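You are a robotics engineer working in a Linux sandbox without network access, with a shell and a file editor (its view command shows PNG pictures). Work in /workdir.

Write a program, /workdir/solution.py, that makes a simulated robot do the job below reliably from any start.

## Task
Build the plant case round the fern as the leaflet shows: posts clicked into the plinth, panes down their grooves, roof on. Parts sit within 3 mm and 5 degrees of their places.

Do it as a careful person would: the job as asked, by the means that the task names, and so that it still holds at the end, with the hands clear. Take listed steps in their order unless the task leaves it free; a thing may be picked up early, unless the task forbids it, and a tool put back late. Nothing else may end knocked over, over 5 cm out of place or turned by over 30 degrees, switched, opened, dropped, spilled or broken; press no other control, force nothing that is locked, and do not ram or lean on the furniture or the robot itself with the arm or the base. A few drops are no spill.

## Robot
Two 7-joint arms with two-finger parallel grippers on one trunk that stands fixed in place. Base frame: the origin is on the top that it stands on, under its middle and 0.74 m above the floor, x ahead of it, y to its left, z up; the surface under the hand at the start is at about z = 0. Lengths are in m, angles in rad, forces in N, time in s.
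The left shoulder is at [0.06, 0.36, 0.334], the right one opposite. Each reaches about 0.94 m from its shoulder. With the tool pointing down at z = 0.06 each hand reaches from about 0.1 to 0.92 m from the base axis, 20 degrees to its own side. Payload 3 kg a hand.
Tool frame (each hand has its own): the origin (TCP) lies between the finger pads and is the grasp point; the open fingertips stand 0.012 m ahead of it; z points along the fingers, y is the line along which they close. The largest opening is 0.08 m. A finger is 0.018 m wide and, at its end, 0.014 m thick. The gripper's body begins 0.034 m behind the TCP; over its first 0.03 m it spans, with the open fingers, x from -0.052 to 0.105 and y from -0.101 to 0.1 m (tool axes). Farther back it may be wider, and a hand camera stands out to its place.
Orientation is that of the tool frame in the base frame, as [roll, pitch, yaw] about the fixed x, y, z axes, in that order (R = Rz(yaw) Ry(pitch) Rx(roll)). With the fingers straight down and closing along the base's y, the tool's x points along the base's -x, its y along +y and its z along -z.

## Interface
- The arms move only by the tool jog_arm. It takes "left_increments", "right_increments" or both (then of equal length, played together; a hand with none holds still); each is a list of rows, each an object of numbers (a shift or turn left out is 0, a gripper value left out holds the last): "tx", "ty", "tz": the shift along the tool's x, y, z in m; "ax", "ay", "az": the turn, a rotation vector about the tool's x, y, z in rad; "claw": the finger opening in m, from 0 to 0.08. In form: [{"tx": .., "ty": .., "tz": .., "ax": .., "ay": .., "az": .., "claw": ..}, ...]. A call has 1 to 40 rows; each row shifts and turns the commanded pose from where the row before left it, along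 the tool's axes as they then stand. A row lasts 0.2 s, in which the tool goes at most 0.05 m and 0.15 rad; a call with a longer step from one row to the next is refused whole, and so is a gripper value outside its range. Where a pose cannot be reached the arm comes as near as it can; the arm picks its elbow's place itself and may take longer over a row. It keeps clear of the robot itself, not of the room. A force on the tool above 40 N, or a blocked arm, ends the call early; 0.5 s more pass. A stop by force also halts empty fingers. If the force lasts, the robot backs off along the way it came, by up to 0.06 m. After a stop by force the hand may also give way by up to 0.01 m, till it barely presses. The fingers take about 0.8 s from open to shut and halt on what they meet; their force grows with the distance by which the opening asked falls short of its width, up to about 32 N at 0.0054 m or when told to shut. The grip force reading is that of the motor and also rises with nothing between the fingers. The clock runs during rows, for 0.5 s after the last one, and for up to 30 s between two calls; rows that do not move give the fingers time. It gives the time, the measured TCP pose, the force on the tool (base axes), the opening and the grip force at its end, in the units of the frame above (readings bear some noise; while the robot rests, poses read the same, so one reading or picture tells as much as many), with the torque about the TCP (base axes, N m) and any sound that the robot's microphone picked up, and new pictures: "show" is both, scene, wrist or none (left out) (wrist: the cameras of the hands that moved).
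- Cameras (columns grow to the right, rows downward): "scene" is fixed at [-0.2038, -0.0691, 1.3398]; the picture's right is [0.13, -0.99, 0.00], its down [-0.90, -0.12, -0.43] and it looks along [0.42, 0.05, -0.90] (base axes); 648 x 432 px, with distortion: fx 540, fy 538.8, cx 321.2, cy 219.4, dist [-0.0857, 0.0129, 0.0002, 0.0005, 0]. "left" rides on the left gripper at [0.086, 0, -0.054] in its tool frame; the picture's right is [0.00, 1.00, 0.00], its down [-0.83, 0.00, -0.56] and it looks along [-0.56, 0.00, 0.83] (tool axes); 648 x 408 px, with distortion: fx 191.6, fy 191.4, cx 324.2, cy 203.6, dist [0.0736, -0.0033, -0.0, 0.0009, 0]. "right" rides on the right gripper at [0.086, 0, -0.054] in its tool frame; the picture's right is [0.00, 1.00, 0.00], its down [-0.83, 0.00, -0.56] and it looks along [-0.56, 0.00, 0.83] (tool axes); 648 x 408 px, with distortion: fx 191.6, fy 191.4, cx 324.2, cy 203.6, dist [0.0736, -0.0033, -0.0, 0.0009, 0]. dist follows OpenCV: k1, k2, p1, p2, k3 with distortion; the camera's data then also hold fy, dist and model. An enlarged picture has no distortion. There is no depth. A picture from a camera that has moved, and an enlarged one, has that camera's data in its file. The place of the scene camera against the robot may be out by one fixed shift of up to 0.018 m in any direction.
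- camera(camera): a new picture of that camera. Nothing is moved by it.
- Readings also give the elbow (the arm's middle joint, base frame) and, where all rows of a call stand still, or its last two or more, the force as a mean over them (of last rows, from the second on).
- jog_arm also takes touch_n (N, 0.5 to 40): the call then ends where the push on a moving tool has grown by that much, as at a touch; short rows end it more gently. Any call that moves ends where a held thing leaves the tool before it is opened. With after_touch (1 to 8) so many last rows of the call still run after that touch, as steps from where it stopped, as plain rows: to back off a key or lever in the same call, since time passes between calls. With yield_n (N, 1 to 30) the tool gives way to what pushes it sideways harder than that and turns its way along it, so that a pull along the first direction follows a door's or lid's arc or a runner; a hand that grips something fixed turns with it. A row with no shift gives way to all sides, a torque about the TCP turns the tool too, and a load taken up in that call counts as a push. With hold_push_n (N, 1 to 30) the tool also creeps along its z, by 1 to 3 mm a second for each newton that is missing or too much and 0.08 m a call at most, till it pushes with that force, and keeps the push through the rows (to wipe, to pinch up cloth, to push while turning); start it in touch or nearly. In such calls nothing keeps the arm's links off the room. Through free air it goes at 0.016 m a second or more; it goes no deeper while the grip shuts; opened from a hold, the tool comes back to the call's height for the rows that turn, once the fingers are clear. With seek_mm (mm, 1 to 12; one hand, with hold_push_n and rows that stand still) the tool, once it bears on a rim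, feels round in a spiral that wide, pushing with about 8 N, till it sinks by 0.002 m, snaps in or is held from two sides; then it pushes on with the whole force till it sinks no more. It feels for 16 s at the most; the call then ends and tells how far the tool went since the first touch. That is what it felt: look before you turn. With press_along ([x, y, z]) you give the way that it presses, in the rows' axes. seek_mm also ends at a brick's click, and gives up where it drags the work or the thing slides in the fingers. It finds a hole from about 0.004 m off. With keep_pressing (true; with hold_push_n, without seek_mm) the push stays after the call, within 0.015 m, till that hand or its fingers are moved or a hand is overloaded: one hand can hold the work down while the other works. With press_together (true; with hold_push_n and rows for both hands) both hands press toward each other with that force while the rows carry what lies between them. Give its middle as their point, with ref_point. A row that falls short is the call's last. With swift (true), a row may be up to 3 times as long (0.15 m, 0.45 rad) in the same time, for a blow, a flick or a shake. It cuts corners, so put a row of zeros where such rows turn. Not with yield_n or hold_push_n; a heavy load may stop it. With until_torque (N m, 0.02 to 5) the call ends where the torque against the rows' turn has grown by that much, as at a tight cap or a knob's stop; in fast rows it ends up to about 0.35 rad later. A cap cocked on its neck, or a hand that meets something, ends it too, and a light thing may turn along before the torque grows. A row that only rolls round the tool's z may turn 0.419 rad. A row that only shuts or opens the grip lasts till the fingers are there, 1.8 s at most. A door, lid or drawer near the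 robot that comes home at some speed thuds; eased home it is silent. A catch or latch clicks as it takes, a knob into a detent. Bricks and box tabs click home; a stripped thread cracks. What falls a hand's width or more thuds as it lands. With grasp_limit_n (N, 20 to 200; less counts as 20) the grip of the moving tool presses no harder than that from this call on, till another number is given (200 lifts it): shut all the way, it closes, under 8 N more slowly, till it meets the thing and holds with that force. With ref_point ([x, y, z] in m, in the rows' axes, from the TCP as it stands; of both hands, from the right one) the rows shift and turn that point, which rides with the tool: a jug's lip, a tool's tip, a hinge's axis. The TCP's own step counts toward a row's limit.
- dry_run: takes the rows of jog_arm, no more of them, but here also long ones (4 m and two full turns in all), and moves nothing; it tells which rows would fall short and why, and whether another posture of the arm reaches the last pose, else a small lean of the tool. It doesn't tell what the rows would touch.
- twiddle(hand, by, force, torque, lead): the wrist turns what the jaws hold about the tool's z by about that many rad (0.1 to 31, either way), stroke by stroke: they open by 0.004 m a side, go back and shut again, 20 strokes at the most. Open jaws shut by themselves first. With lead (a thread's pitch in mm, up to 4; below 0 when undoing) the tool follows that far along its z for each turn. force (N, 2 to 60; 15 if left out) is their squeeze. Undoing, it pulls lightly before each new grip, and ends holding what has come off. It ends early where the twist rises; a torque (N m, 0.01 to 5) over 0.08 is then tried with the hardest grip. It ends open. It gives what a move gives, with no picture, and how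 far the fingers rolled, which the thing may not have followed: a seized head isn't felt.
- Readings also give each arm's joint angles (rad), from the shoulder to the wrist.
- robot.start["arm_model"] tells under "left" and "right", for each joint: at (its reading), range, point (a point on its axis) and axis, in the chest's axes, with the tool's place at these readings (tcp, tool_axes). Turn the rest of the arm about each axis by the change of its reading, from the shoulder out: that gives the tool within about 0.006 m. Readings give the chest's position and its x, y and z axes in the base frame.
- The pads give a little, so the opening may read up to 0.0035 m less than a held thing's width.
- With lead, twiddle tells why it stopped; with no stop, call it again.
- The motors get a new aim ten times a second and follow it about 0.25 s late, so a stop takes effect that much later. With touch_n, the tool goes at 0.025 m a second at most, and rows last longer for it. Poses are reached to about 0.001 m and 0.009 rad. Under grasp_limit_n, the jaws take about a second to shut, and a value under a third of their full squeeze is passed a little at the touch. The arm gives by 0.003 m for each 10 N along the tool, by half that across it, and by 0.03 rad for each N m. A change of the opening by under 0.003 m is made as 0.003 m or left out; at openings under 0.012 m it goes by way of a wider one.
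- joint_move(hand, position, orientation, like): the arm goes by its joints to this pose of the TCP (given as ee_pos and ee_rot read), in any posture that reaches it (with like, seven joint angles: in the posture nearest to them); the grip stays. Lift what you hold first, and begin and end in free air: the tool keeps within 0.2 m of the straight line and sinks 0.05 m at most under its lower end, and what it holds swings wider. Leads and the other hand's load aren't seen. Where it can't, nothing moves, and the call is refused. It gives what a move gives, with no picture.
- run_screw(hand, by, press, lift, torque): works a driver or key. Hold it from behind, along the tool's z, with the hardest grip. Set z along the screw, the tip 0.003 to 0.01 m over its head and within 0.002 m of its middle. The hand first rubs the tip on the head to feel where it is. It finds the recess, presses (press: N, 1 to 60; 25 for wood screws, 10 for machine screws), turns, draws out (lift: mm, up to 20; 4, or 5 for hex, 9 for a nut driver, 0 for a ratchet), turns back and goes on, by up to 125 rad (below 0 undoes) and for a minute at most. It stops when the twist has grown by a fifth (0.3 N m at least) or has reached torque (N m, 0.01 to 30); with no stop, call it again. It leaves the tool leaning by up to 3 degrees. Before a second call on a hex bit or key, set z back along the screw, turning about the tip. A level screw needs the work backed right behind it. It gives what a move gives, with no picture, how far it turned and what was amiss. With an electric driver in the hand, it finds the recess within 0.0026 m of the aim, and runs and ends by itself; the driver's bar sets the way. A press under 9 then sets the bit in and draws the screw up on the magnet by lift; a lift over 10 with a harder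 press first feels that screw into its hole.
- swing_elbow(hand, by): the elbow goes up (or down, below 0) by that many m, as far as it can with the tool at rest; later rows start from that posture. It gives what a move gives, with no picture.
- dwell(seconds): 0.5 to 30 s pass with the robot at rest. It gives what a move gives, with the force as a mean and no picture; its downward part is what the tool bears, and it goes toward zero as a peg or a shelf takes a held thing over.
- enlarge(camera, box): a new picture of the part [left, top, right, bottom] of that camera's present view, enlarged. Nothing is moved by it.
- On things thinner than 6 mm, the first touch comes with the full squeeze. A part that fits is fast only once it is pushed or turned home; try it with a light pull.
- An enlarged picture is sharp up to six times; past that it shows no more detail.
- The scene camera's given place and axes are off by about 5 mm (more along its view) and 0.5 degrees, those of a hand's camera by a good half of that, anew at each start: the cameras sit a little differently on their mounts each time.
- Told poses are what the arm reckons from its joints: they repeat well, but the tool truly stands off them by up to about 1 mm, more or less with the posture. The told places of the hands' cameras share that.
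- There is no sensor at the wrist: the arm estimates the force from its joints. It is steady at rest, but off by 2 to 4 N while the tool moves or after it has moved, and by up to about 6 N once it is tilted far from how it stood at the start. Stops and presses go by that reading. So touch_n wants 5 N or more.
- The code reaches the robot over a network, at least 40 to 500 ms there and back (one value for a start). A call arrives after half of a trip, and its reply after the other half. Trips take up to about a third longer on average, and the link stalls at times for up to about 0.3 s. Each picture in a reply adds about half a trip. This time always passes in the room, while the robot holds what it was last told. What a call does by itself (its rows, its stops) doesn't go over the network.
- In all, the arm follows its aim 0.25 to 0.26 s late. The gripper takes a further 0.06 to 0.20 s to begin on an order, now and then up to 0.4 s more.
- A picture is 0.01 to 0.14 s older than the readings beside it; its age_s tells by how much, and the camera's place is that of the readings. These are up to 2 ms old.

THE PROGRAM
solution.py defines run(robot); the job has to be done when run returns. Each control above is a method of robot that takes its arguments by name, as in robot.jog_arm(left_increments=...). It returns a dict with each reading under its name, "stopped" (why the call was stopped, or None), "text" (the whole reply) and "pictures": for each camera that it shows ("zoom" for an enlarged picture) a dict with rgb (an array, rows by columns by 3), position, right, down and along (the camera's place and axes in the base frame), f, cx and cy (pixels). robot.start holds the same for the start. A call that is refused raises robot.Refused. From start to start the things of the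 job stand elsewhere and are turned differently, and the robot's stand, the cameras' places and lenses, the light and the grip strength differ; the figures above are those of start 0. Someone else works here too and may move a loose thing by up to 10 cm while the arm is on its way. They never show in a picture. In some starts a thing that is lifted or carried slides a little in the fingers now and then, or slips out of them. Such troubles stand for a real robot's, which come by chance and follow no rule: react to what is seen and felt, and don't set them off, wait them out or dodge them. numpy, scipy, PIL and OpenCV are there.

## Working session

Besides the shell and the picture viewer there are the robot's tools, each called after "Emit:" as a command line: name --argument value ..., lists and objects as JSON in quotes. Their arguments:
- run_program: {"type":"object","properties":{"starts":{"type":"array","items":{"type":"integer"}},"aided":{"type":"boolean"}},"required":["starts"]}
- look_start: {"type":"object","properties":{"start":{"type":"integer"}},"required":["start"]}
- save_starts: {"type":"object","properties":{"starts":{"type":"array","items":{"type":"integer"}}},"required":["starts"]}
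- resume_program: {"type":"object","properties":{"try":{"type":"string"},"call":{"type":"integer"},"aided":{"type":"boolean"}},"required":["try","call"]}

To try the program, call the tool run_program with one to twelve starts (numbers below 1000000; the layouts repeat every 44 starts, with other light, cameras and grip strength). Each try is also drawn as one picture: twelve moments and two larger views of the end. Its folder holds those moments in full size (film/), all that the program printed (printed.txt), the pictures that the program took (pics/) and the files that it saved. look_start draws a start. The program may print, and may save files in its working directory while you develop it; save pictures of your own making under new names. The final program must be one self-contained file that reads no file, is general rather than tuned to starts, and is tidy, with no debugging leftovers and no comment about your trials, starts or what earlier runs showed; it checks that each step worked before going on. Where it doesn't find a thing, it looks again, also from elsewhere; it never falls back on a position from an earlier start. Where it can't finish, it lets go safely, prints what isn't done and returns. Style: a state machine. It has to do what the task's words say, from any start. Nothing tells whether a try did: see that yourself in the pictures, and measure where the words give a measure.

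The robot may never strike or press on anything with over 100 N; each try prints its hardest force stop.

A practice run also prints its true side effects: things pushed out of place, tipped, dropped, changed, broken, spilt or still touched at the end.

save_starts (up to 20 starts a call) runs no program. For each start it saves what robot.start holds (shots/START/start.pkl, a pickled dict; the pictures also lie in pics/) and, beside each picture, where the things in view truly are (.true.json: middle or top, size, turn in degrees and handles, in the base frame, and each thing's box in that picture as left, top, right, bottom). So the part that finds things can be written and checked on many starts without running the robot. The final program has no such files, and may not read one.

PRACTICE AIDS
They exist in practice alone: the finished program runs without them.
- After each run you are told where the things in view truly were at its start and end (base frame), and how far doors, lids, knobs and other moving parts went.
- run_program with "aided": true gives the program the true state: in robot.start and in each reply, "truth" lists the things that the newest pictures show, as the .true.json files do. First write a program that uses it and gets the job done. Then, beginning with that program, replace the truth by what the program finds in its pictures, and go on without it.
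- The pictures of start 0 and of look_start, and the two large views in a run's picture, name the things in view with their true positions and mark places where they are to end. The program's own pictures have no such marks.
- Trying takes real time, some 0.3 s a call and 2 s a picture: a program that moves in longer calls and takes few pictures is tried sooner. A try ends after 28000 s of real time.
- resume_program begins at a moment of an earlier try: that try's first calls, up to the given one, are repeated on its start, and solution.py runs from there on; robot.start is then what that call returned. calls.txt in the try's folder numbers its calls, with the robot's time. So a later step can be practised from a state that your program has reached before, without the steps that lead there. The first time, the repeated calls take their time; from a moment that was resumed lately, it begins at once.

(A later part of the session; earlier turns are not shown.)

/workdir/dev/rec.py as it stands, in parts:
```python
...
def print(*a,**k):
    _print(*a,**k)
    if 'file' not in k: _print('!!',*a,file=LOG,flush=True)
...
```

Emit:
run_program --starts '[5027,5031,5037,5040,5041,5042,5043,5044,5045,5046,5047,5017]'

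```text
start 5027: the program ran to its end; ended at 556 s after 349 calls; force stops 0; side effects: none; picture: runs/050_start5027/film.png
truly, at the start (base frame, m): slate plinth middle [0.405, -0.067, 0.015], turned 102.0 degrees; potted button fern middle [0.266, -0.257, 0.06], turned -86.0 degrees; long pane middle [0.488, -0.375, 0.075], turned -90.0 degrees; short pane middle [0.323, -0.375, 0.075], turned -90.0 degrees; short pane middle [0.378, -0.375, 0.075], turned -90.0 degrees; long pane middle [0.433, -0.375, 0.075], turned -90.0 degrees; hipped roof middle [0.395, 0.311, 0.047], turned -24.0 degrees; corner post middle [0.24, 0.351, 0.087], turned -91.0 degrees; corner post middle [0.238, 0.281, 0.087], turned -91.0 degrees; corner post middle [0.237, 0.211, 0.087], turned -91.0 degrees; corner post middle [0.236, 0.141, 0.087], turned -91.0 degrees; left case parts board middle [0.343, 0.244, 0.014], turned -91.0 degrees; potted snake plant middle [0.653, 0.485, 0.289], turned 90.0 degrees; case leaflet middle [0.64, -0.07, 0.133], turned -90.0 degrees; right case parts board middle [0.37, -0.375, 0.019], turned -90.0 degrees; yellow cloth middle [0.448, 0.548, 0.025], its own corners [[0.516, 0.612, 0.001], [0.461, 0.528, 0.001], [0.366, 0.416, 0.001], [0.409, 0.641, 0.004]], 25% lying open
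truly, at the end (base frame, m): slate plinth middle [0.404, -0.067, 0.015], turned 102.0 degrees; potted button fern middle [0.404, -0.067, 0.073], turned -58.0 degrees; long pane middle [0.464, -0.054, 0.088], turned 102.0 degrees; short pane middle [0.422, -0.145, 0.088], turned 12.0 degrees; short pane middle [0.388, 0.012, 0.088], turned 12.0 degrees; long pane middle [0.346, -0.08, 0.088], turned -77.0 degrees; hipped roof middle [0.405, -0.067, 0.188], turned -78.0 degrees; corner post middle [0.363, -0.158, 0.082], turned -168.0 degrees; corner post middle [0.329, -0.002, 0.082], turned -168.0 degrees; corner post middle [0.446, 0.024, 0.082], turned -168.0 degrees; corner post middle [0.48, -0.133, 0.082], turned -168.0 degrees
truly, parts that move: brown carton right top flap turns from 90 (shut) to 0 (open) degrees: -0 at the start, -0 to -0 on the way, -0 at the end
the post has to be taken in another way
the post did not come up
the case is built

start 5031: the program ran to its end; ended at 619 s after 336 calls; force stops 0; side effects: none; picture: runs/050_start5031/film.png
truly, at the start (base frame, m): slate plinth middle [0.32, -0.063, 0.015], turned 2.0 degrees; potted button fern middle [0.237, -0.273, 0.06], turned -17.0 degrees; long pane middle [0.489, -0.375, 0.075], turned -90.0 degrees; short pane middle [0.324, -0.375, 0.075], turned -90.0 degrees; short pane middle [0.379, -0.375, 0.075], turned -90.0 degrees; long pane middle [0.434, -0.375, 0.075], turned -90.0 degrees; hipped roof middle [0.403, 0.231, 0.047], turned -94.0 degrees; corner post middle [0.245, 0.346, 0.087], turned -94.0 degrees; corner post middle [0.241, 0.276, 0.087], turned -94.0 degrees; corner post middle [0.236, 0.206, 0.087], turned -94.0 degrees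; corner post middle [0.232, 0.136, 0.087], turned -94.0 degrees; case leaflet middle [0.64, -0.07, 0.133], turned -90.0 degrees; left case parts board middle [0.343, 0.235, 0.014], turned -94.0 degrees; right case parts board middle [0.37, -0.375, 0.019], turned -90.0 degrees; potted snake plant middle [0.652, 0.485, 0.289], turned 90.0 degrees
truly, at the end (base frame, m): slate plinth middle [0.32, -0.063, 0.015], turned 1.0 degrees; potted button fern middle [0.319, -0.062, 0.073], turned -31.0 degrees; long pane middle [0.322, -0.122, 0.088], turned 1.0 degrees; short pane middle [0.4, -0.061, 0.088], turned -89.0 degrees; short pane middle [0.24, -0.066, 0.088], turned -89.0 degrees; long pane middle [0.319, -0.003, 0.088], turned 1.0 degrees; hipped roof middle [0.32, -0.064, 0.188], turned -179.0 degrees; corner post middle [0.238, -0.005, 0.082], turned 2.0 degrees; corner post middle [0.398, -0.001, 0.082], turned 91.0 degrees; corner post middle [0.241, -0.125, 0.082], turned 1.0 degrees; corner post middle [0.401, -0.121, 0.082], turned -89.0 degrees
the case is built

start 5037: the program ran to its end; ended at 547 s after 302 calls; force stops 0; side effects: none; picture: runs/050_start5037/film.png
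truly, at the start (base frame, m): slate plinth middle [0.382, 0.017, 0.015], turned -36.0 degrees; potted button fern middle [0.121, -0.125, 0.051], turned -82.0 degrees; long pane middle [0.488, -0.275, 0.075], turned -90.0 degrees; short pane middle [0.323, -0.275, 0.075], turned -90.0 degrees; short pane middle [0.378, -0.275, 0.075], turned -90.0 degrees; long pane middle [0.433, -0.275, 0.075], turned -90.0 degrees; hipped roof middle [0.409, 0.266, 0.047], turned 81.0 degrees; corner post middle [0.243, 0.441, 0.087], turned -87.0 degrees; corner post middle [0.246, 0.371, 0.087], turned -87.0 degrees; corner post middle [0.25, 0.302, 0.087], turned -87.0 degrees; corner post middle [0.253, 0.232, 0.087], turned -87.0 degrees; case leaflet middle [0.647, 0.031, 0.133], turned -89.0 degrees; left case parts board middle [0.353, 0.341, 0.014], turned -87.0 degrees; potted snake plant middle [0.653, 0.585, 0.289], turned 90.0 degrees; right case parts board middle [0.37, -0.275, 0.019], turned -90.0 degrees
truly, at the end (base frame, m): slate plinth middle [0.382, 0.017, 0.015], turned -36.0 degrees; potted button fern middle [0.381, 0.018, 0.073], turned -44.0 degrees; long pane middle [0.417, 0.067, 0.088], turned -36.0 degrees; short pane middle [0.447, -0.03, 0.088], turned -126.0 degrees; short pane middle [0.317, 0.063, 0.088], turned -126.0 degrees; long pane middle [0.347, -0.031, 0.088], turned -35.0 degrees; hipped roof middle [0.382, 0.017, 0.188], turned -35.0 degrees; corner post middle [0.482, 0.019, 0.082], turned -36.0 degrees; corner post middle [0.352, 0.113, 0.082], turned -35.0 degrees; corner post middle [0.282, 0.016, 0.082], turned -126.0 degrees; corner post middle [0.412, -0.078, 0.082], turned -36.0 degrees
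the case is built

start 5040: the program ran to its end; ended at 525 s after 331 calls; force stops 0; side effects: none; picture: runs/050_start5040/film.png
truly, at the start (base frame, m): slate plinth middle [0.367, -0.039, 0.015], turned -86.0 degrees; potted button fern middle [0.066, -0.172, 0.051], turned -71.0 degrees; long pane middle [0.438, -0.325, 0.075], turned -90.0 degrees; short pane middle [0.273, -0.325, 0.075], turned -90.0 degrees; short pane middle [0.328, -0.325, 0.075], turned -90.0 degrees; long pane middle [0.383, -0.325, 0.075], turned -90.0 degrees; hipped roof middle [0.424, 0.323, 0.047], turned 146.0 degrees; corner post middle [0.215, 0.39, 0.087], turned -90.0 degrees; corner post middle [0.215, 0.32, 0.087], turned -90.0 degrees; corner post middle [0.215, 0.25, 0.087], turned -90.0 degrees; corner post middle [0.215, 0.18, 0.087], turned -90.0 degrees; case leaflet middle [0.59, -0.02, 0.133], turned -90.0 degrees; potted snake plant middle [0.603, 0.535, 0.289], turned 90.0 degrees; left case parts board middle [0.32, 0.285, 0.014], turned -90.0 degrees; right case parts board middle [0.32, -0.325, 0.019], turned -90.0 degrees
truly, at the end (base frame, m): slate plinth middle [0.367, -0.039, 0.015], turned -86.0 degrees; potted button fern middle [0.367, -0.039, 0.073], turned -22.0 degrees; long pane middle [0.427, -0.036, 0.088], turned -86.0 degrees; short pane middle [0.373, -0.119, 0.088], turned 4.0 degrees; short pane middle [0.363, 0.04, 0.088], turned 4.0 degrees; long pane middle [0.307, -0.043, 0.088], turned -86.0 degrees; hipped roof middle [0.367, -0.039, 0.188], turned 93.0 degrees; corner post middle [0.312, -0.123, 0.082], turned 94.0 degrees; corner post middle [0.302, 0.037, 0.082], turned 94.0 degrees;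 corner post middle [0.432, -0.115, 0.082], turned -176.0 degrees; corner post middle [0.422, 0.044, 0.082], turned -86.0 degrees
the case is built

start 5041: the program ran to its end; ended at 595 s after 360 calls; force stops 0; side effects: none; picture: runs/050_start5041/film.png
truly, at the start (base frame, m): slate plinth middle [0.345, -0.087, 0.015], turned -159.0 degrees; potted button fern middle [0.163, -0.246, 0.051], turned -141.0 degrees; long pane middle [0.488, -0.375, 0.075], turned -90.0 degrees; short pane middle [0.323, -0.375, 0.075], turned -90.0 degrees; short pane middle [0.378, -0.375, 0.075], turned -90.0 degrees; long pane middle [0.433, -0.375, 0.075], turned -90.0 degrees; hipped roof middle [0.371, 0.334, 0.047], turned -3.0 degrees; corner post middle [0.244, 0.35, 0.087], turned -92.0 degrees; corner post middle [0.241, 0.28, 0.087], turned -92.0 degrees; corner post middle [0.238, 0.21, 0.087], turned -92.0 degrees; corner post middle [0.236, 0.14, 0.087], turned -92.0 degrees; potted snake plant middle [0.653, 0.485, 0.289], turned 90.0 degrees; case leaflet middle [0.647, -0.055, 0.133], turned -90.0 degrees; left case parts board middle [0.344, 0.241, 0.014], turned -92.0 degrees; right case parts board middle [0.37, -0.375, 0.019], turned -90.0 degrees; yellow cloth middle [0.448, 0.548, 0.025], its own corners [[0.516, 0.612, 0.001], [0.461, 0.528, 0.001], [0.366, 0.416, 0.001], [0.409, 0.641, 0.004]], 25% lying open
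truly, at the end (base frame, m): slate plinth middle [0.345, -0.087, 0.015], turned -160.0 degrees; potted button fern middle [0.344, -0.087, 0.073], turned -106.0 degrees; long pane middle [0.325, -0.03, 0.088], turned 21.0 degrees; short pane middle [0.42, -0.06, 0.088], turned -70.0 degrees; short pane middle [0.27, -0.114, 0.088], turned -69.0 degrees; long pane middle [0.366, -0.143, 0.088], turned 20.0 degrees; hipped roof middle [0.344, -0.087, 0.188], turned 20.0 degrees; corner post middle [0.29, -0.171, 0.082], turned -160.0 degrees; corner post middle [0.249, -0.058, 0.082], turned 111.0 degrees; corner post middle [0.399, -0.003, 0.082], turned -70.0 degrees; corner post middle [0.44, -0.116, 0.082], turned -70.0 degrees
the case is built

start 5042: the program ran to its end; ended at 551 s after 330 calls; force stops 0; side effects: none; picture: runs/050_start5042/film.png
truly, at the start (base frame, m): slate plinth middle [0.317, 0.107, 0.015], turned 20.0 degrees; long pane middle [0.489, -0.225, 0.075], turned -90.0 degrees; short pane middle [0.324, -0.225, 0.075], turned -90.0 degrees; short pane middle [0.379, -0.225, 0.075], turned -90.0 degrees; long pane middle [0.434, -0.225, 0.075], turned -90.0 degrees; hipped roof middle [0.506, 0.388, 0.047], turned -4.0 degrees; corner post middle [0.265, 0.49, 0.087], turned -90.0 degrees; corner post middle [0.265, 0.42, 0.087], turned -90.0 degrees; corner post middle [0.265, 0.35, 0.087], turned -90.0 degrees; corner post middle [0.265, 0.28, 0.087], turned -90.0 degrees; case leaflet middle [0.64, 0.08, 0.133], turned -90.0 degrees; left case parts board middle [0.37, 0.385, 0.014], turned -90.0 degrees; potted snake plant middle [0.652, 0.635, 0.289], turned 90.0 degrees; right case parts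 board middle [0.37, -0.225, 0.019], turned -90.0 degrees; yellow cloth middle [0.447, 0.698, 0.025], its own corners [[0.515, 0.763, 0.001], [0.461, 0.678, 0.001], [0.366, 0.566, 0.001], [0.409, 0.791, 0.004]], 25% lying open
truly, at the end (base frame, m): slate plinth middle [0.317, 0.107, 0.015], turned 20.0 degrees; potted button fern middle [0.317, 0.105, 0.073], turned 18.0 degrees; long pane middle [0.297, 0.163, 0.088], turned 20.0 degrees; short pane middle [0.393, 0.134, 0.088], turned -70.0 degrees; short pane middle [0.242, 0.08, 0.088], turned -70.0 degrees; long pane middle [0.337, 0.05, 0.088], turned 20.0 degrees; hipped roof middle [0.317, 0.106, 0.188], turned -160.0 degrees; corner post middle [0.412, 0.077, 0.082], turned -161.0 degrees; corner post middle [0.262, 0.024, 0.082], turned -161.0 degrees; corner post middle [0.222, 0.137, 0.082], turned 20.0 degrees; corner post middle [0.372, 0.19, 0.082], turned 110.0 degrees
the case is built

start 5043: the program ran to its end; ended at 525 s after 313 calls; force stops 0; side effects: none; picture: runs/050_start5043/film.png
truly, at the start (base frame, m): slate plinth middle [0.299, 0.029, 0.015], turned -58.0 degrees; potted button fern middle [0.247, -0.223, 0.06], turned 146.0 degrees; long pane middle [0.488, -0.275, 0.075], turned -90.0 degrees; short pane middle [0.323, -0.275, 0.075], turned -90.0 degrees; short pane middle [0.378, -0.275, 0.075], turned -90.0 degrees; long pane middle [0.433, -0.275, 0.075], turned -90.0 degrees; hipped roof middle [0.47, 0.366, 0.047], turned -17.0 degrees; corner post middle [0.253, 0.448, 0.087], turned -95.0 degrees; corner post middle [0.248, 0.378, 0.087], turned -95.0 degrees; corner post middle [0.242, 0.309, 0.087], turned -95.0 degrees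; corner post middle [0.237, 0.239, 0.087], turned -95.0 degrees; case leaflet middle [0.64, 0.03, 0.133], turned -90.0 degrees; left case parts board middle [0.35, 0.335, 0.014], turned -95.0 degrees; potted snake plant middle [0.653, 0.585, 0.289], turned 90.0 degrees; yellow cloth middle [0.448, 0.648, 0.025], its own corners [[0.516, 0.712, 0.001], [0.461, 0.628, 0.001], [0.366, 0.516, 0.001], [0.409, 0.741, 0.004]], 25% lying open; right case parts board middle [0.37, -0.275, 0.019], turned -90.0 degrees
truly, at the end (base frame, m): slate plinth middle [0.299, 0.029, 0.015], turned -58.0 degrees; potted button fern middle [0.299, 0.029, 0.073], turned 73.0 degrees; long pane middle [0.349, 0.061, 0.088], turned -58.0 degrees; short pane middle [0.341, -0.039, 0.088], turned -148.0 degrees; short pane middle [0.256, 0.098, 0.088], turned 32.0 degrees; long pane middle [0.247, -0.002, 0.088], turned -58.0 degrees; hipped roof middle [0.299, 0.029, 0.188], turned -58.0 degrees; corner post middle [0.392, -0.007, 0.082], turned -148.0 degrees; corner post middle [0.205, 0.065, 0.082], turned 122.0 degrees; corner post middle [0.29, -0.071, 0.082], turned 122.0 degrees; corner post middle [0.307, 0.129, 0.082], turned -148.0 degrees
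truly, parts that move: brown carton right top flap turns from 90 (shut) to 0 (open) degrees: -0 at the start, -0 to -0 on the way, -0 at the end
the case is built

start 5044: the program ran to its end; ended at 586 s after 347 calls; force stops 0; side effects: none; picture: runs/050_start5044/film.png
truly, at the start (base frame, m): slate plinth middle [0.381, 0.049, 0.015], turned -168.0 degrees; potted button fern middle [0.276, -0.168, 0.06], turned 72.0 degrees; long pane middle [0.488, -0.275, 0.075], turned -90.0 degrees; short pane middle [0.323, -0.275, 0.075], turned -90.0 degrees; short pane middle [0.378, -0.275, 0.075], turned -90.0 degrees; long pane middle [0.433, -0.275, 0.075], turned -90.0 degrees; hipped roof middle [0.428, 0.259, 0.047], turned 180.0 degrees; corner post middle [0.265, 0.44, 0.087], turned -90.0 degrees; corner post middle [0.265, 0.37, 0.087], turned -90.0 degrees; corner post middle [0.265, 0.3, 0.087], turned -90.0 degrees; corner post middle [0.265, 0.23, 0.087], turned -90.0 degrees; case leaflet middle [0.645, 0.02, 0.133], turned -90.0 degrees; potted snake plant middle [0.653, 0.585, 0.289], turned 90.0 degrees; left case parts board middle [0.37, 0.335, 0.014], turned -90.0 degrees; right case parts board middle [0.37, -0.275, 0.019], turned -90.0 degrees; yellow cloth middle [0.448, 0.648, 0.025], its own corners [[0.516, 0.712, 0.001], [0.461, 0.628, 0.001], [0.366, 0.516, 0.001], [0.409, 0.741, 0.004]], 25% lying open
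truly, at the end (base frame, m): slate plinth middle [0.381, 0.05, 0.015], turned -168.0 degrees; potted button fern middle [0.38, 0.05, 0.073], turned 84.0 degrees; long pane middle [0.37, 0.108, 0.088], turned 12.0 degrees; short pane middle [0.46, 0.065, 0.088], turned -78.0 degrees; short pane middle [0.304, 0.034, 0.088], turned -78.0 degrees; long pane middle [0.393, -0.009, 0.088], turned 12.0 degrees; hipped roof middle [0.381, 0.049, 0.188], turned -168.0 degrees; corner post middle [0.315, -0.025, 0.082], turned -78.0 degrees; corner post middle [0.291, 0.092, 0.082], turned 12.0 degrees; corner post middle [0.447, 0.125, 0.082], turned 102.0 degrees; corner post middle [0.472, 0.007, 0.082], turned -78.0 degrees
the roof did not come up
the roof did not come up
the case is built

start 5045: the program ran to its end; ended at 600 s after 333 calls; force stops 0; side effects: none; picture: runs/050_start5045/film.png
truly, at the start (base frame, m): slate plinth middle [0.418, 0.094, 0.015], turned 178.0 degrees; long pane middle [0.489, -0.225, 0.075], turned -90.0 degrees; short pane middle [0.324, -0.225, 0.075], turned -90.0 degrees; short pane middle [0.379, -0.225, 0.075], turned -90.0 degrees; long pane middle [0.434, -0.225, 0.075], turned -90.0 degrees; hipped roof middle [0.395, 0.413, 0.047], turned 35.0 degrees; corner post middle [0.255, 0.499, 0.087], turned -92.0 degrees; corner post middle [0.252, 0.429, 0.087], turned -92.0 degrees; corner post middle [0.249, 0.359, 0.087], turned -92.0 degrees; corner post middle [0.246, 0.289, 0.087], turned -92.0 degrees; case leaflet middle [0.64, 0.08, 0.133], turned -90.0 degrees; potted snake plant middle [0.652, 0.635, 0.289], turned 90.0 degrees; left case parts board middle [0.355, 0.389, 0.014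], turned -92.0 degrees; yellow cloth middle [0.447, 0.698, 0.025], its own corners [[0.515, 0.763, 0.001], [0.461, 0.678, 0.001], [0.366, 0.566, 0.001], [0.409, 0.791, 0.004]], 25% lying open
truly, at the end (base frame, m): slate plinth middle [0.418, 0.094, 0.015], turned 178.0 degrees; potted button fern middle [0.418, 0.093, 0.073], turned -106.0 degrees; long pane middle [0.42, 0.153, 0.088], turned -2.0 degrees; short pane middle [0.337, 0.097, 0.088], turned -92.0 degrees; short pane middle [0.498, 0.091, 0.088], turned -92.0 degrees; long pane middle [0.415, 0.034, 0.088], turned -2.0 degrees; hipped roof middle [0.419, 0.094, 0.188], turned -2.0 degrees; corner post middle [0.496, 0.031, 0.082], turned -2.0 degrees; corner post middle [0.336, 0.037, 0.082], turned 177.0 degrees; corner post middle [0.5, 0.151, 0.082], turned 88.0 degrees; corner post middle [0.34, 0.157, 0.082], turned 178.0 degrees
the case is built

start 5046: the program ran to its end; ended at 670 s after 348 calls; force stops 0; side effects: none; picture: runs/050_start5046/film.png
truly, at the start (base frame, m): slate plinth middle [0.31, -0.066, 0.015], turned -161.0 degrees; potted button fern middle [0.088, -0.224, 0.051], turned -24.0 degrees; long pane middle [0.438, -0.375, 0.075], turned -90.0 degrees; short pane middle [0.273, -0.375, 0.075], turned -90.0 degrees; short pane middle [0.328, -0.375, 0.075], turned -90.0 degrees; long pane middle [0.383, -0.375, 0.075], turned -90.0 degrees; hipped roof middle [0.437, 0.29, 0.047], turned 97.0 degrees; corner post middle [0.215, 0.34, 0.087], turned -90.0 degrees; corner post middle [0.215, 0.27, 0.087], turned -90.0 degrees; corner post middle [0.215, 0.2, 0.087], turned -90.0 degrees; corner post middle [0.215, 0.13, 0.087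], turned -90.0 degrees; case leaflet middle [0.59, -0.07, 0.133], turned -90.0 degrees; potted snake plant middle [0.603, 0.485, 0.289], turned 90.0 degrees; right case parts board middle [0.32, -0.375, 0.019], turned -90.0 degrees
truly, at the end (base frame, m): slate plinth middle [0.31, -0.066, 0.015], turned -161.0 degrees; potted button fern middle [0.309, -0.066, 0.073], turned -20.0 degrees; long pane middle [0.291, -0.009, 0.088], turned 19.0 degrees; short pane middle [0.235, -0.091, 0.088], turned -71.0 degrees; short pane middle [0.386, -0.04, 0.088], turned -71.0 degrees; long pane middle [0.329, -0.123, 0.088], turned -161.0 degrees; hipped roof middle [0.31, -0.066, 0.188], turned -161.0 degrees; corner post middle [0.254, -0.148, 0.082], turned -71.0 degrees; corner post middle [0.215, -0.035, 0.082], turned -71.0 degrees; corner post middle [0.366, 0.017, 0.082], turned 19.0 degrees; corner post middle [0.405, -0.096, 0.082], turned -71.0 degrees
the right arm was stopped on its way
the case is built

start 5047: the program ran to its end; ended at 520 s after 336 calls; force stops 0; side effects: none; picture: runs/050_start5047/film.png
truly, at the start (base frame, m): slate plinth middle [0.38, 0.026, 0.015], turned -147.0 degrees; potted button fern middle [0.24, -0.242, 0.06], turned -25.0 degrees; long pane middle [0.488, -0.275, 0.075], turned -90.0 degrees; short pane middle [0.323, -0.275, 0.075], turned -90.0 degrees; short pane middle [0.378, -0.275, 0.075], turned -90.0 degrees; long pane middle [0.433, -0.275, 0.075], turned -90.0 degrees; hipped roof middle [0.43, 0.377, 0.047], turned 97.0 degrees; corner post middle [0.233, 0.432, 0.087], turned -87.0 degrees; corner post middle [0.237, 0.362, 0.087], turned -87.0 degrees; corner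 post middle [0.241, 0.292, 0.087], turned -87.0 degrees; corner post middle [0.246, 0.222, 0.087], turned -87.0 degrees; case leaflet middle [0.64, 0.03, 0.133], turned -90.0 degrees; left case parts board middle [0.344, 0.333, 0.014], turned -87.0 degrees; potted snake plant middle [0.653, 0.585, 0.289], turned 90.0 degrees
truly, at the end (base frame, m): slate plinth middle [0.38, 0.026, 0.015], turned -147.0 degrees; potted button fern middle [0.379, 0.026, 0.073], turned -66.0 degrees; long pane middle [0.347, 0.076, 0.088], turned 33.0 degrees; short pane middle [0.447, 0.069, 0.088], turned -57.0 degrees; short pane middle [0.313, -0.018, 0.088], turned -57.0 degrees; long pane middle [0.414, -0.024, 0.088], turned -147.0 degrees; hipped roof middle [0.38, 0.026, 0.188], turned 33.0 degrees; corner post middle [0.346, -0.068, 0.082], turned -147.0 degrees; corner post middle [0.281, 0.033, 0.082], turned -57.0 degrees; corner post middle [0.415, 0.12, 0.082], turned 122.0 degrees; corner post middle [0.48, 0.02, 0.082], turned -147.0 degrees
the case is built

start 5017: the program ran to its end; ended at 647 s after 374 calls; force stops 0; side effects: none; picture: runs/050_start5017/film.png
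truly, at the start (base frame, m): slate plinth middle [0.385, -0.036, 0.015], turned 32.0 degrees; long pane middle [0.488, -0.325, 0.075], turned -90.0 degrees; short pane middle [0.323, -0.325, 0.075], turned -90.0 degrees; short pane middle [0.378, -0.325, 0.075], turned -90.0 degrees; long pane middle [0.433, -0.325, 0.075], turned -90.0 degrees; hipped roof middle [0.407, 0.324, 0.047], turned -18.0 degrees; corner post middle [0.258, 0.394, 0.087], turned -95.0 degrees; corner post middle [0.252, 0.324, 0.087], turned -95.0 degrees; corner post middle [0.247, 0.254, 0.087], turned -95.0 degrees; corner post middle [0.241, 0.184, 0.087], turned -95.0 degrees; case leaflet middle [0.64, -0.02, 0.133], turned -90.0 degrees; left case parts board middle [0.354, 0.281, 0.014], turned -95.0 degrees; potted snake plant middle [0.653, 0.535, 0.289], turned 90.0 degrees; right case parts board middle [0.37, -0.325, 0.019], turned -90.0 degrees
truly, at the end (base frame, m): slate plinth middle [0.385, -0.036, 0.015], turned 32.0 degrees; potted button fern middle [0.386, -0.035, 0.073], turned 28.0 degrees; long pane middle [0.353, 0.015, 0.088], turned 32.0 degrees; short pane middle [0.452, 0.007, 0.088], turned -58.0 degrees; short pane middle [0.317, -0.079, 0.088], turned -58.0 degrees; long pane middle [0.418, -0.087, 0.088], turned -148.0 degrees; hipped roof middle [0.385, -0.036, 0.188], turned -148.0 degrees; corner post middle [0.349, -0.129, 0.082], turned -58.0 degrees; corner post middle [0.286, -0.027, 0.082], turned 32.0 degrees; corner post middle [0.485, -0.044, 0.082], turned -58.0 degrees; corner post middle [0.421, 0.057, 0.082], turned -148.0 degrees
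truly, parts that move: brown carton right top flap turns from 90 (shut) to 0 (open) degrees: -0 at the start, -0 to -0 on the way, -0 at the end
the fern is laid aside for a new grip
the post did not come up
the case is built
```

```bash
cd /workdir; ls runs/050_start5046; cat > tools/endchk.py <<'E'
import numpy as np
D={
5027:((.404,-.067,102),(.404,-.067,.073),[(.464,-.054,.088,102),(.346,-.08,.088,-77)],[(.422,-.145,.088,12),(.388,.012,.088,12)],(.405,-.067,.188,-78),[(.363,-.158,.082,-168),(.329,-.002,.082,-168),(.446,.024,.082,-168),(.48,-.133,.082,-168)]),
5031:((.32,-.063,1),(.319,-.062,.073),[(.322,-.122,.088,1),(.319,-.003,.088,1)],[(.4,-.061,.088,-89),(.24,-.066,.088,-89)],(.32,-.064,.188,-179),[(.238,-.005,.082,2),(.398,-.001,.082,91),(.241,-.125,.082,1),(.401,-.121,.082,-89)]),
5037:((.382,.017,-36),(.381,.018,.073),[(.417,.067,.088,-36),(.347,-.031,.088,-35)],[(.447,-.03,.088,-126),(.317,.063,.088,-126)],(.382,.017,.188,-35),[(.482,.019,.082,-36),(.352,.113,.082,-35),(.282,.016,.082,-126),(.412,-.078,.082,-36)]),
5040:((.367,-.039,-86),(.367,-.039,.073),[(.427,-.036,.088,-86),(.307,-.043,.088,-86)],[(.373,-.119,.088,4),(.363,.04,.088,4)],(.367,-.039,.188,93),[(.312,-.123,.082,94),(.302,.037,.082,94),(.432,-.115,.082,-176),(.422,.044,.082,-86)]),
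5041:((.345,-.087,-160),(.344,-.087,.073),[(.325,-.03,.088,21),(.366,-.143,.088,20)],[(.42,-.06,.088,-70),(.27,-.114,.088,-69)],(.344,-.087,.188,20),[(.29,-.171,.082,-160),(.249,-.058,.082,111),(.399,-.003,.082,-70),(.44,-.116,.082,-70)]),
5042:((.317,.107,20),(.317,.105,.073),[(.297,.163,.088,20),(.337,.05,.088,20)],[(.393,.134,.088,-70),(.242,.08,.088,-70)],(.317,.106,.188,-160),[(.412,.077,.082,-161),(.262,.024,.082,-161),(.222,.137,.082,20),(.372,.19,.082,110)]),
5043:((.299,.029,-58),(.299,.029,.073),[(.349,.061,.088,-58),(.247,-.002,.088,-58)],[(.341,-.039,.088,-148),(.256,.098,.088,32)],(.299,.029,.188,-58),[(.392,-.007,.082,-148),(.205,.065,.082,122),(.29,-.071,.082,122),(.307,.129,.082,-148)]),
5044:((.381,.05,-168),(.38,.05,.073),[(.37,.108,.088,12),(.393,-.009,.088,12)],[(.46,.065,.088,-78),(.304,.034,.088,-78)],(.381,.049,.188,-168),[(.315,-.025,.082,-78),(.291,.092,.082,12),(.447,.125,.082,102),(.472,.007,.082,-78)]),
5045:((.418,.094,178),(.418,.093,.073),[(.42,.153,.088,-2),(.415,.034,.088,-2)],[(.337,.097,.088,-92),(.498,.091,.088,-92)],(.419,.094,.188,-2),[(.496,.031,.082,-2),(.336,.037,.082,177),(.5,.151,.082,88),(.34,.157,.082,178)]),
5046:((.31,-.066,-161),(.309,-.066,.073),[(.291,-.009,.088,19),(.329,-.123,.088,-161)],[(.235,-.091,.088,-71),(.386,-.04,.088,-71)],(.31,-.066,.188,-161),[(.254,-.148,.082,-71),(.215,-.035,.082,-71),(.366,.017,.082,19),(.405,-.096,.082,-71)]),
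5047:((.38,.026,-147),(.379,.026,.073),[(.347,.076,.088,33),(.414,-.024,.088,-147)],[(.447,.069,.088,-57),(.313,-.018,.088,-57)],(.38,.026,.188,33),[(.346,-.068,.082,-147),(.281,.033,.082,-57),(.415,.12,.082,122),(.48,.02,.082,-147)]),
5017:((.385,-.036,32),(.386,-.035,.073),[(.353,.015,.088,32),(.418,-.087,.088,-148)],[(.452,.007,.088,-58),(.317,-.079,.088,-58)],(.385,-.036,.188,-148),[(.349,-.129,.082,-58),(.286,-.027,.082,32),(.485,-.044,.082,-58),(.421,.057,.082,-148)]),
}
w=lambda a,p:abs((a+p/2)%p-p/2)
for s,(pl,f,L,S,r,P) in D.items():
    a=np.radians(pl[2]); R=np.array([[np.cos(a),np.sin(a)],[-np.sin(a),np.cos(a)]])
    d=lambda p,x,y,z: 1000*np.linalg.norm(np.r_[np.abs(R@(np.array(p[:2])-pl[:2]))-[x,y],p[2]-z])
    print(s,'fern %.1f'%d(f,0,0,.0725),'posts %.1f'%max(d(p,.08,.06,.082) for p in P),'long %.1f'%max(d(p,0,.06,.088) for p in L),'short %.1f'%max(d(p,.08,0,.088) for p in S),'roof %.1f'%d(r,0,0,.188),
      'deg',max([w(p[3]-pl[2],90) for p in P]+[w(p[3]-pl[2],180) for p in L+[r]]+[w(p[3]-pl[2]-90,180) for p in S]))
E
python3 tools/endchk.py; grep -n -i "stop\|thud\|left the" runs/050_start5046/calls.txt | head -30; head -5 runs/050_start5046/calls.txt; cat runs/050_start5046/printed.txt
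```

```text
calls.txt
film
film.png
pics
printed.txt
solution.py
5027 fern 0.5 posts 1.1 long 1.4 short 1.4 roof 1.0 deg 1.0
5031 fern 1.5 posts 1.1 long 1.4 short 1.6 roof 1.0 deg 1.0
5037 fern 1.5 posts 0.8 long 1.5 short 1.1 roof 0.0 deg 1.0
5040 fern 0.5 posts 1.2 long 1.2 short 1.8 roof 0.0 deg 1.0
5041 fern 1.1 posts 0.7 long 0.8 short 0.4 roof 1.0 deg 1.0
5042 fern 2.1 posts 1.2 long 0.8 short 0.9 roof 1.0 deg 1.0
5043 fern 0.5 posts 0.7 long 1.4 short 1.3 roof 0.0 deg 0.0
5044 fern 1.1 posts 1.0 long 1.6 short 1.8 roof 1.0 deg 0.0
5045 fern 1.1 posts 0.3 long 1.0 short 1.1 roof 1.0 deg 1.0
5046 fern 1.1 posts 0.8 long 0.6 short 1.2 roof 0.0 deg 0.0
5047 fern 1.1 posts 0.8 long 1.4 short 0.6 roof 0.0 deg 1.0
5017 fern 1.5 posts 0.8 long 1.2 short 1.0 roof 0.0 deg 0.0
1 2.0 s jog_arm
2 3.5 s jog_arm
3 5.9 s joint_move
4 7.4 s joint_move
5 7.7 s camera
the right arm was stopped on its way
the case is built
```

View /workdir/runs/050_start5046/film.png

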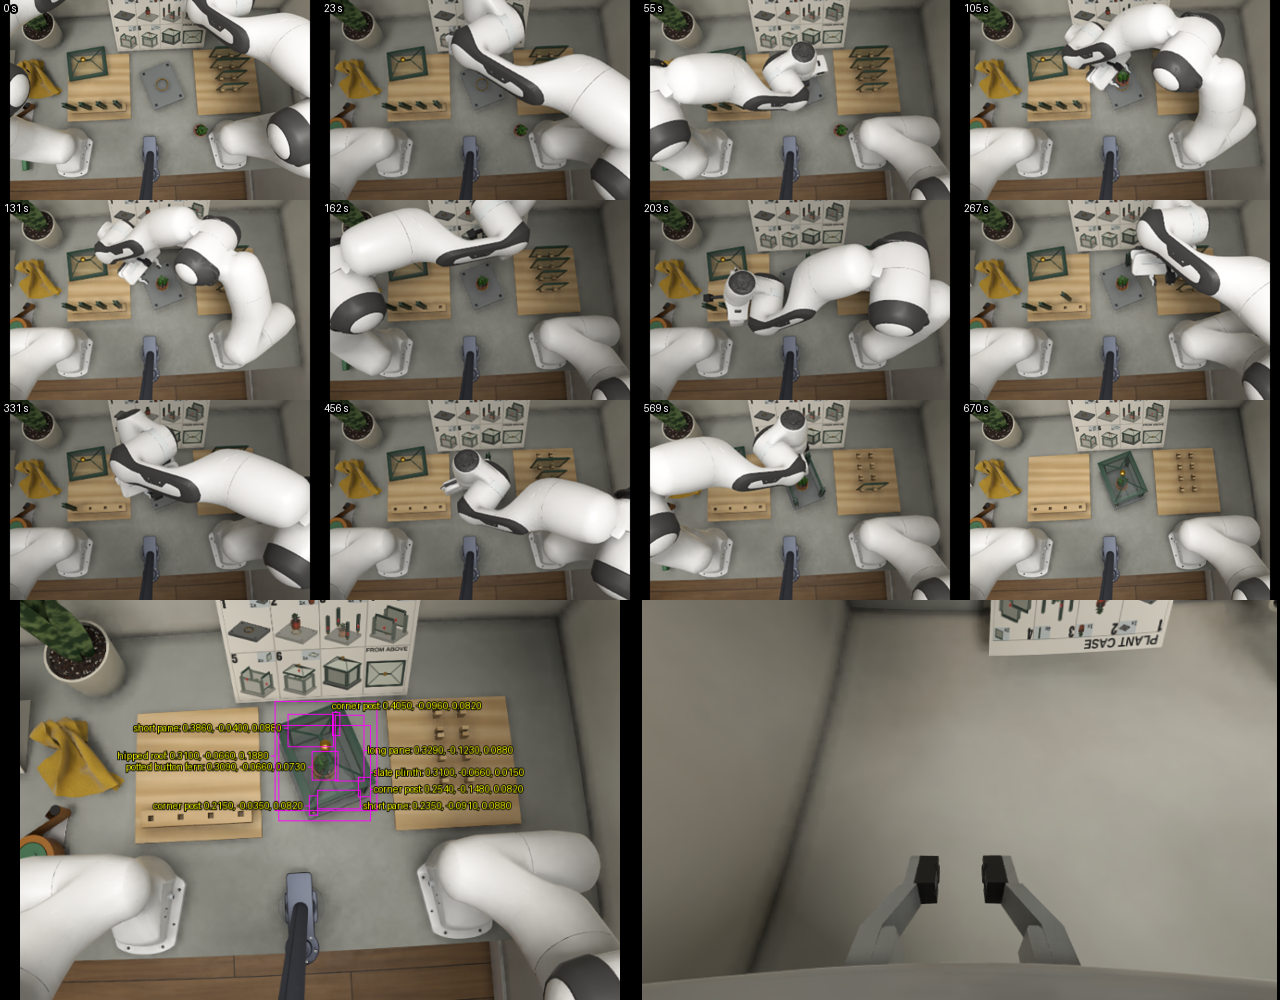

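```bash
cd /workdir && for s in 5046 5044 5027 5017; do echo == $s; python3 - <<E
L=[l.split() for l in open('runs/050_start$s/calls.txt')]
print(' '.join('%s:%s%s'%(l[0],{'jog_arm':'j','joint_move':'M','camera':'C','enlarge':'e'}.get(l[3],l[3]),'@'+l[1] if l[3]=='camera' else '') for l in L if int(l[0])>30))
E
done; sed -n '/def swing/,/def jog/p' solution.py
```

```text
== 5046
31:e 32:j 33:M 34:M 35:M 36:M 37:M 38:e 39:j 40:j 41:j 42:j 43:M 44:M 45:j 46:e 47:j 48:e 49:j 50:j 51:e 52:j 53:j 54:j 55:j 56:j 57:j 58:e 59:j 60:e 61:e 62:j 63:M 64:M 65:M 66:M 67:M 68:e 69:j 70:j 71:j 72:j 73:M 74:M 75:e 76:j 77:j 78:e 79:e 80:j 81:j 82:j 83:j 84:j 85:j 86:j 87:j 88:j 89:e 90:e 91:j 92:M 93:M 94:M 95:M 96:e 97:j 98:j 99:j 100:j 101:M 102:j 103:j 104:M 105:M 106:M 107:C@233.4 108:M 109:C@236.7 110:M 111:C@239.2 112:M 113:C@242.3 114:M 115:M 116:M 117:C@248.8 118:M 119:C@252.1 120:M 121:C@254.4 122:j 123:M 124:e 125:j 126:e 127:j 128:j 129:j 130:j 131:M 132:e 133:j 134:j 135:C@295.6 136:e 137:j 138:j 139:j 140:j 141:j 142:j 143:j 144:j 145:j 146:e 147:e 148:j 149:M 150:M 151:e 152:j 153:j 154:j 155:j 156:M 157:e 158:j 159:j 160:e 161:e 162:j 163:j 164:j 165:j 166:j 167:j 168:j 169:j 170:j 171:e 172:e 173:j 174:M 175:e 176:j 177:j 178:j 179:j 180:M 181:e 182:j 183:j 184:e 185:e 186:j 187:j 188:j 189:j 190:j 191:j 192:j 193:j 194:j 195:e 196:e 197:j 198:M 199:j 200:e 201:j 202:e 203:j 204:j 205:j 206:j 207:M 208:M 209:e 210:j 211:j 212:C@428.8 213:e 214:j 215:j 216:C@433.4 217:e 218:j 219:j 220:j 221:e 222:j 223:j 224:j 225:j 226:e 227:e 228:j 229:M 230:M 231:M 232:M 233:M 234:j 235:e 236:j 237:e 238:j 239:j 240:j 241:j 242:M 243:M 244:e 245:j 246:j 247:C@492.2 248:e 249:j 250:j 251:C@496.6 252:e 253:j 254:j 255:j 256:j 257:e 258:j 259:j 260:j 261:j 262:e 263:e 264:j 265:M 266:j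 267:e 268:j 269:e 270:j 271:j 272:j 273:j 274:M 275:e 276:j 277:j 278:e 279:e 280:j 281:j 282:j 283:j 284:e 285:j 286:j 287:j 288:j 289:e 290:e 291:j 292:M 293:M 294:j 295:e 296:j 297:e 298:j 299:j 300:j 301:j 302:M 303:M 304:e 305:j 306:j 307:e 308:e 309:j 310:j 311:j 312:j 313:j 314:j 315:e 316:j 317:j 318:j 319:j 320:e 321:e 322:j 323:M 324:M 325:e 326:j 327:j 328:j 329:j 330:M 331:M 332:M 333:C@644.9 334:j 335:j 336:C@651.3 337:j 338:j 339:j 340:j 341:j 342:j 343:j 344:j 345:e 346:e 347:M 348:M
== 5044
31:e 32:j 33:M 34:M 35:M 36:M 37:e 38:j 39:j 40:j 41:j 42:M 43:e 44:j 45:j 46:e 47:j 48:j 49:j 50:j 51:j 52:j 53:j 54:j 55:e 56:e 57:j 58:M 59:M 60:M 61:M 62:e 63:j 64:j 65:j 66:j 67:M 68:M 69:e 70:j 71:j 72:e 73:e 74:j 75:j 76:j 77:j 78:j 79:j 80:e 81:e 82:j 83:M 84:M 85:M 86:M 87:e 88:j 89:j 90:j 91:j 92:M 93:e 94:j 95:j 96:C@180.2 97:e 98:j 99:j 100:j 101:j 102:j 103:j 104:e 105:e 106:j 107:M 108:M 109:M 110:M 111:e 112:j 113:j 114:j 115:j 116:M 117:M 118:e 119:j 120:j 121:j 122:j 123:e 124:e 125:j 126:M 127:M 128:M 129:M 130:e 131:j 132:j 133:j 134:j 135:M 136:e 137:j 138:j 139:C@254.4 140:e 141:j 142:j 143:j 144:j 145:j 146:j 147:e 148:e 149:j 150:M 151:j 152:e 153:j 154:e 155:j 156:j 157:j 158:j 159:M 160:M 161:e 162:j 163:j 164:C@291.2 165:e 166:j 167:j 168:j 169:j 170:j 171:j 172:e 173:j 174:j 175:j 176:j 177:e 178:e 179:j 180:M 181:j 182:e 183:j 184:e 185:j 186:j 187:j 188:j 189:M 190:e 191:j 192:j 193:C@333.3 194:e 195:j 196:j 197:j 198:e 199:j 200:j 201:j 202:j 203:e 204:e 205:j 206:M 207:M 208:M 209:M 210:j 211:e 212:j 213:e 214:j 215:j 216:j 217:j 218:M 219:M 220:C@379.5 221:j 222:j 223:C@384.9 224:e 225:j 226:j 227:j 228:e 229:j 230:j 231:j 232:j 233:e 234:e 235:j 236:M 237:j 238:e 239:j 240:e 241:j 242:j 243:j 244:j 245:M 246:C@419.9 247:j 248:j 249:C@424.3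 250:e 251:j 252:j 253:j 254:j 255:j 256:j 257:e 258:j 259:j 260:j 261:j 262:e 263:e 264:j 265:M 266:M 267:C@449.0 268:j 269:j 270:j 271:j 272:j 273:j 274:M 275:C@470.3 276:M 277:C@472.9 278:M 279:C@475.3 280:M 281:C@477.2 282:M 283:M 284:M 285:C@483.1 286:M 287:C@485.1 288:M 289:C@486.8 290:M 291:C@488.4 292:j 293:M 294:e 295:j 296:j 297:j 298:j 299:j 300:j 301:M 302:M 303:M 304:C@521.8 305:M 306:C@524.8 307:M 308:C@527.0 309:M 310:C@529.4 311:M 312:M 313:M 314:C@535.9 315:M 316:C@538.7 317:M 318:C@541.4 319:M 320:C@543.1 321:j 322:M 323:M 324:M 325:M 326:C@554.9 327:j 328:j 329:j 330:j 331:M 332:M 333:C@565.2 334:j 335:j 336:C@570.8 337:j 338:j 339:j 340:j 341:j 342:j 343:j 344:j 345:e 346:e 347:M
== 5027
31:e 32:j 33:M 34:M 35:M 36:M 37:e 38:j 39:e 40:j 41:j 42:j 43:j 44:M 45:j 46:e 47:j 48:e 49:j 50:j 51:e 52:j 53:j 54:j 55:j 56:j 57:j 58:j 59:j 60:j 61:e 62:j 63:e 64:e 65:j 66:M 67:M 68:M 69:M 70:e 71:j 72:j 73:j 74:j 75:M 76:e 77:j 78:j 79:e 80:e 81:j 82:j 83:j 84:j 85:j 86:j 87:j 88:j 89:j 90:e 91:e 92:j 93:M 94:M 95:M 96:M 97:e 98:j 99:j 100:j 101:j 102:M 103:e 104:j 105:j 106:e 107:e 108:j 109:j 110:j 111:j 112:j 113:j 114:j 115:j 116:j 117:j 118:e 119:e 120:j 121:M 122:e 123:j 124:M 125:M 126:e 127:j 128:j 129:j 130:j 131:M 132:e 133:j 134:j 135:C@233.8 136:e 137:j 138:j 139:j 140:j 141:j 142:j 143:j 144:j 145:j 146:e 147:e 148:j 149:M 150:M 151:M 152:M 153:e 154:j 155:j 156:j 157:j 158:j 159:j 160:M 161:C@272.3 162:M 163:C@274.1 164:M 165:C@275.8 166:M 167:C@277.4 168:M 169:M 170:M 171:C@282.8 172:M 173:C@284.8 174:M 175:C@286.5 176:M 177:C@288.1 178:j 179:M 180:e 181:j 182:j 183:j 184:j 185:M 186:e 187:j 188:j 189:C@321.7 190:e 191:j 192:j 193:j 194:j 195:j 196:j 197:j 198:j 199:j 200:e 201:e 202:j 203:M 204:j 205:e 206:j 207:e 208:j 209:j 210:j 211:j 212:M 213:M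 214:C@354.8 215:j 216:j 217:C@359.9 218:e 219:j 220:j 221:C@362.9 222:e 223:j 224:j 225:j 226:j 227:j 228:j 229:C@371.1 230:j 231:j 232:j 233:j 234:e 235:e 236:j 237:M 238:j 239:e 240:j 241:e 242:j 243:j 244:j 245:j 246:M 247:M 248:C@400.7 249:j 250:j 251:C@405.3 252:e 253:j 254:j 255:j 256:e 257:j 258:j 259:j 260:j 261:e 262:e 263:j 264:M 265:M 266:M 267:M 268:j 269:e 270:j 271:e 272:j 273:j 274:j 275:j 276:M 277:M 278:C@450.1 279:j 280:j 281:C@454.6 282:e 283:j 284:j 285:j 286:j 287:j 288:j 289:e 290:j 291:j 292:j 293:j 294:e 295:e 296:j 297:M 298:j 299:e 300:j 301:e 302:j 303:j 304:j 305:j 306:M 307:C@494.7 308:j 309:j 310:C@499.3 311:e 312:j 313:j 314:C@502.2 315:e 316:j 317:j 318:j 319:j 320:e 321:j 322:j 323:j 324:j 325:e 326:e 327:j 328:M 329:C@523.0 330:j 331:j 332:j 333:j 334:M 335:M 336:C@534.3 337:j 338:j 339:C@540.5 340:j 341:j 342:j 343:j 344:j 345:j 346:e 347:e 348:M 349:M
== 5017
31:e 32:j 33:M 34:M 35:j 36:e 37:j 38:e 39:j 40:j 41:j 42:j 43:M 44:M 45:M 46:j 47:j 48:j 49:j 50:j 51:M 52:M 53:M 54:M 55:j 56:e 57:j 58:e 59:j 60:j 61:j 62:j 63:M 64:j 65:e 66:j 67:e 68:j 69:j 70:e 71:j 72:j 73:j 74:j 75:j 76:j 77:j 78:j 79:j 80:j 81:e 82:j 83:j 84:j 85:j 86:j 87:j 88:j 89:j 90:j 91:j 92:j 93:e 94:j 95:e 96:e 97:j 98:M 99:M 100:M 101:e 102:j 103:j 104:j 105:j 106:M 107:M 108:e 109:j 110:j 111:e 112:e 113:j 114:j 115:j 116:j 117:j 118:j 119:e 120:e 121:j 122:M 123:e 124:j 125:j 126:j 127:j 128:j 129:j 130:M 131:M 132:M 133:C@261.9 134:M 135:C@264.0 136:M 137:C@265.9 138:M 139:C@267.8 140:M 141:M 142:M 143:C@273.3 144:M 145:C@275.6 146:M 147:C@277.5 148:M 149:C@279.4 150:j 151:M 152:e 153:j 154:j 155:j 156:j 157:M 158:M 159:e 160:j 161:j 162:e 163:e 164:j 165:j 166:j 167:j 168:j 169:j 170:j 171:e 172:e 173:j 174:M 175:M 176:M 177:M 178:e 179:j 180:j 181:j 182:j 183:M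 184:M 185:e 186:j 187:j 188:e 189:e 190:j 191:j 192:j 193:j 194:j 195:j 196:j 197:j 198:j 199:e 200:e 201:j 202:M 203:M 204:M 205:M 206:e 207:j 208:j 209:j 210:j 211:M 212:e 213:j 214:j 215:C@407.6 216:e 217:j 218:j 219:C@410.5 220:e 221:j 222:j 223:j 224:j 225:j 226:j 227:j 228:j 229:j 230:e 231:e 232:j 233:M 234:M 235:j 236:e 237:j 238:e 239:j 240:j 241:j 242:j 243:M 244:M 245:C@444.6 246:j 247:j 248:C@449.5 249:e 250:j 251:j 252:j 253:e 254:j 255:j 256:j 257:j 258:e 259:e 260:j 261:M 262:j 263:e 264:j 265:e 266:j 267:j 268:j 269:j 270:M 271:C@486.5 272:j 273:j 274:C@491.2 275:e 276:j 277:j 278:j 279:e 280:j 281:j 282:j 283:j 284:e 285:e 286:j 287:M 288:M 289:M 290:M 291:j 292:e 293:j 294:e 295:j 296:j 297:j 298:j 299:M 300:M 301:e 302:j 303:j 304:C@539.3 305:e 306:j 307:j 308:C@542.8 309:e 310:j 311:j 312:j 313:j 314:j 315:j 316:e 317:j 318:j 319:j 320:j 321:e 322:e 323:j 324:M 325:j 326:e 327:j 328:e 329:j 330:j 331:j 332:j 333:M 334:e 335:j 336:j 337:C@586.9 338:e 339:j 340:j 341:j 342:j 343:j 344:j 345:e 346:j 347:j 348:j 349:j 350:e 351:e 352:j 353:M 354:M 355:e 356:j 357:j 358:j 359:j 360:M 361:M 362:C@625.8 363:j 364:j 365:C@632.4 366:j 367:j 368:j 369:j 370:j 371:e 372:e 373:M 374:M
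    def swing(self, q):
        """One joint move. A refused one is made in halves, and a short one in rows."""
        start, pose = self.posture, self.chain.pose(q)
        try:
            stopped = self.job.call("joint_move", hand=self.hand, position=pose[:3, 3].tolist(), like=q.tolist(),
                                    orientation=Rotation.from_matrix(pose[:3, :3]).as_euler("xyz").tolist())["stopped"]
            self.aim = pose
        except self.job.robot.Refused:
            if np.abs(q - start).max() < 0.35:
                stopped = not self.move(pose)
            else:
                self.swing((start + q) / 2)
                if np.abs(q - self.posture).max() < 0.9 * np.abs(q - start).max():
                    return self.swing(q)
                stopped = True
        if stopped or gap(self.pose, pose)[0] > 0.01:
            self.aim = self.pose
            raise (Trouble if self.job.reply["stopped"] else NoWay)("the %s arm was stopped on its way" % self.hand)

    def nearly_straight(self, start, end, pieces):
        share = np.linspace(0, 1, 2 * pieces + 1)[:, None]
        path = self.chain.forward(start + share * (end - start))[0][:, :3, 3]
        bulge = path[1::2] - (path[:-1:2] + path[2::2]) / 2
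        return np.linalg.norm(bulge, axis=1).max() < 0.12 and bulge[:, 2].min() > -0.03

    def jog(self, rows, **how):
```

```bash
cd /workdir && cmp solution.py bak/050/final.py && cmp solution.py runs/050_start5046/solution.py && echo same; cat > solution.py <<'E'
def run(robot):
    print(robot.start.get("stopped"), "| heard:", robot.start.get("heard"))
    print(robot.start.get("text"))
    for camera in ("scene", "left", "right"):
        robot.camera(camera=camera)
E
```

```text
same
```

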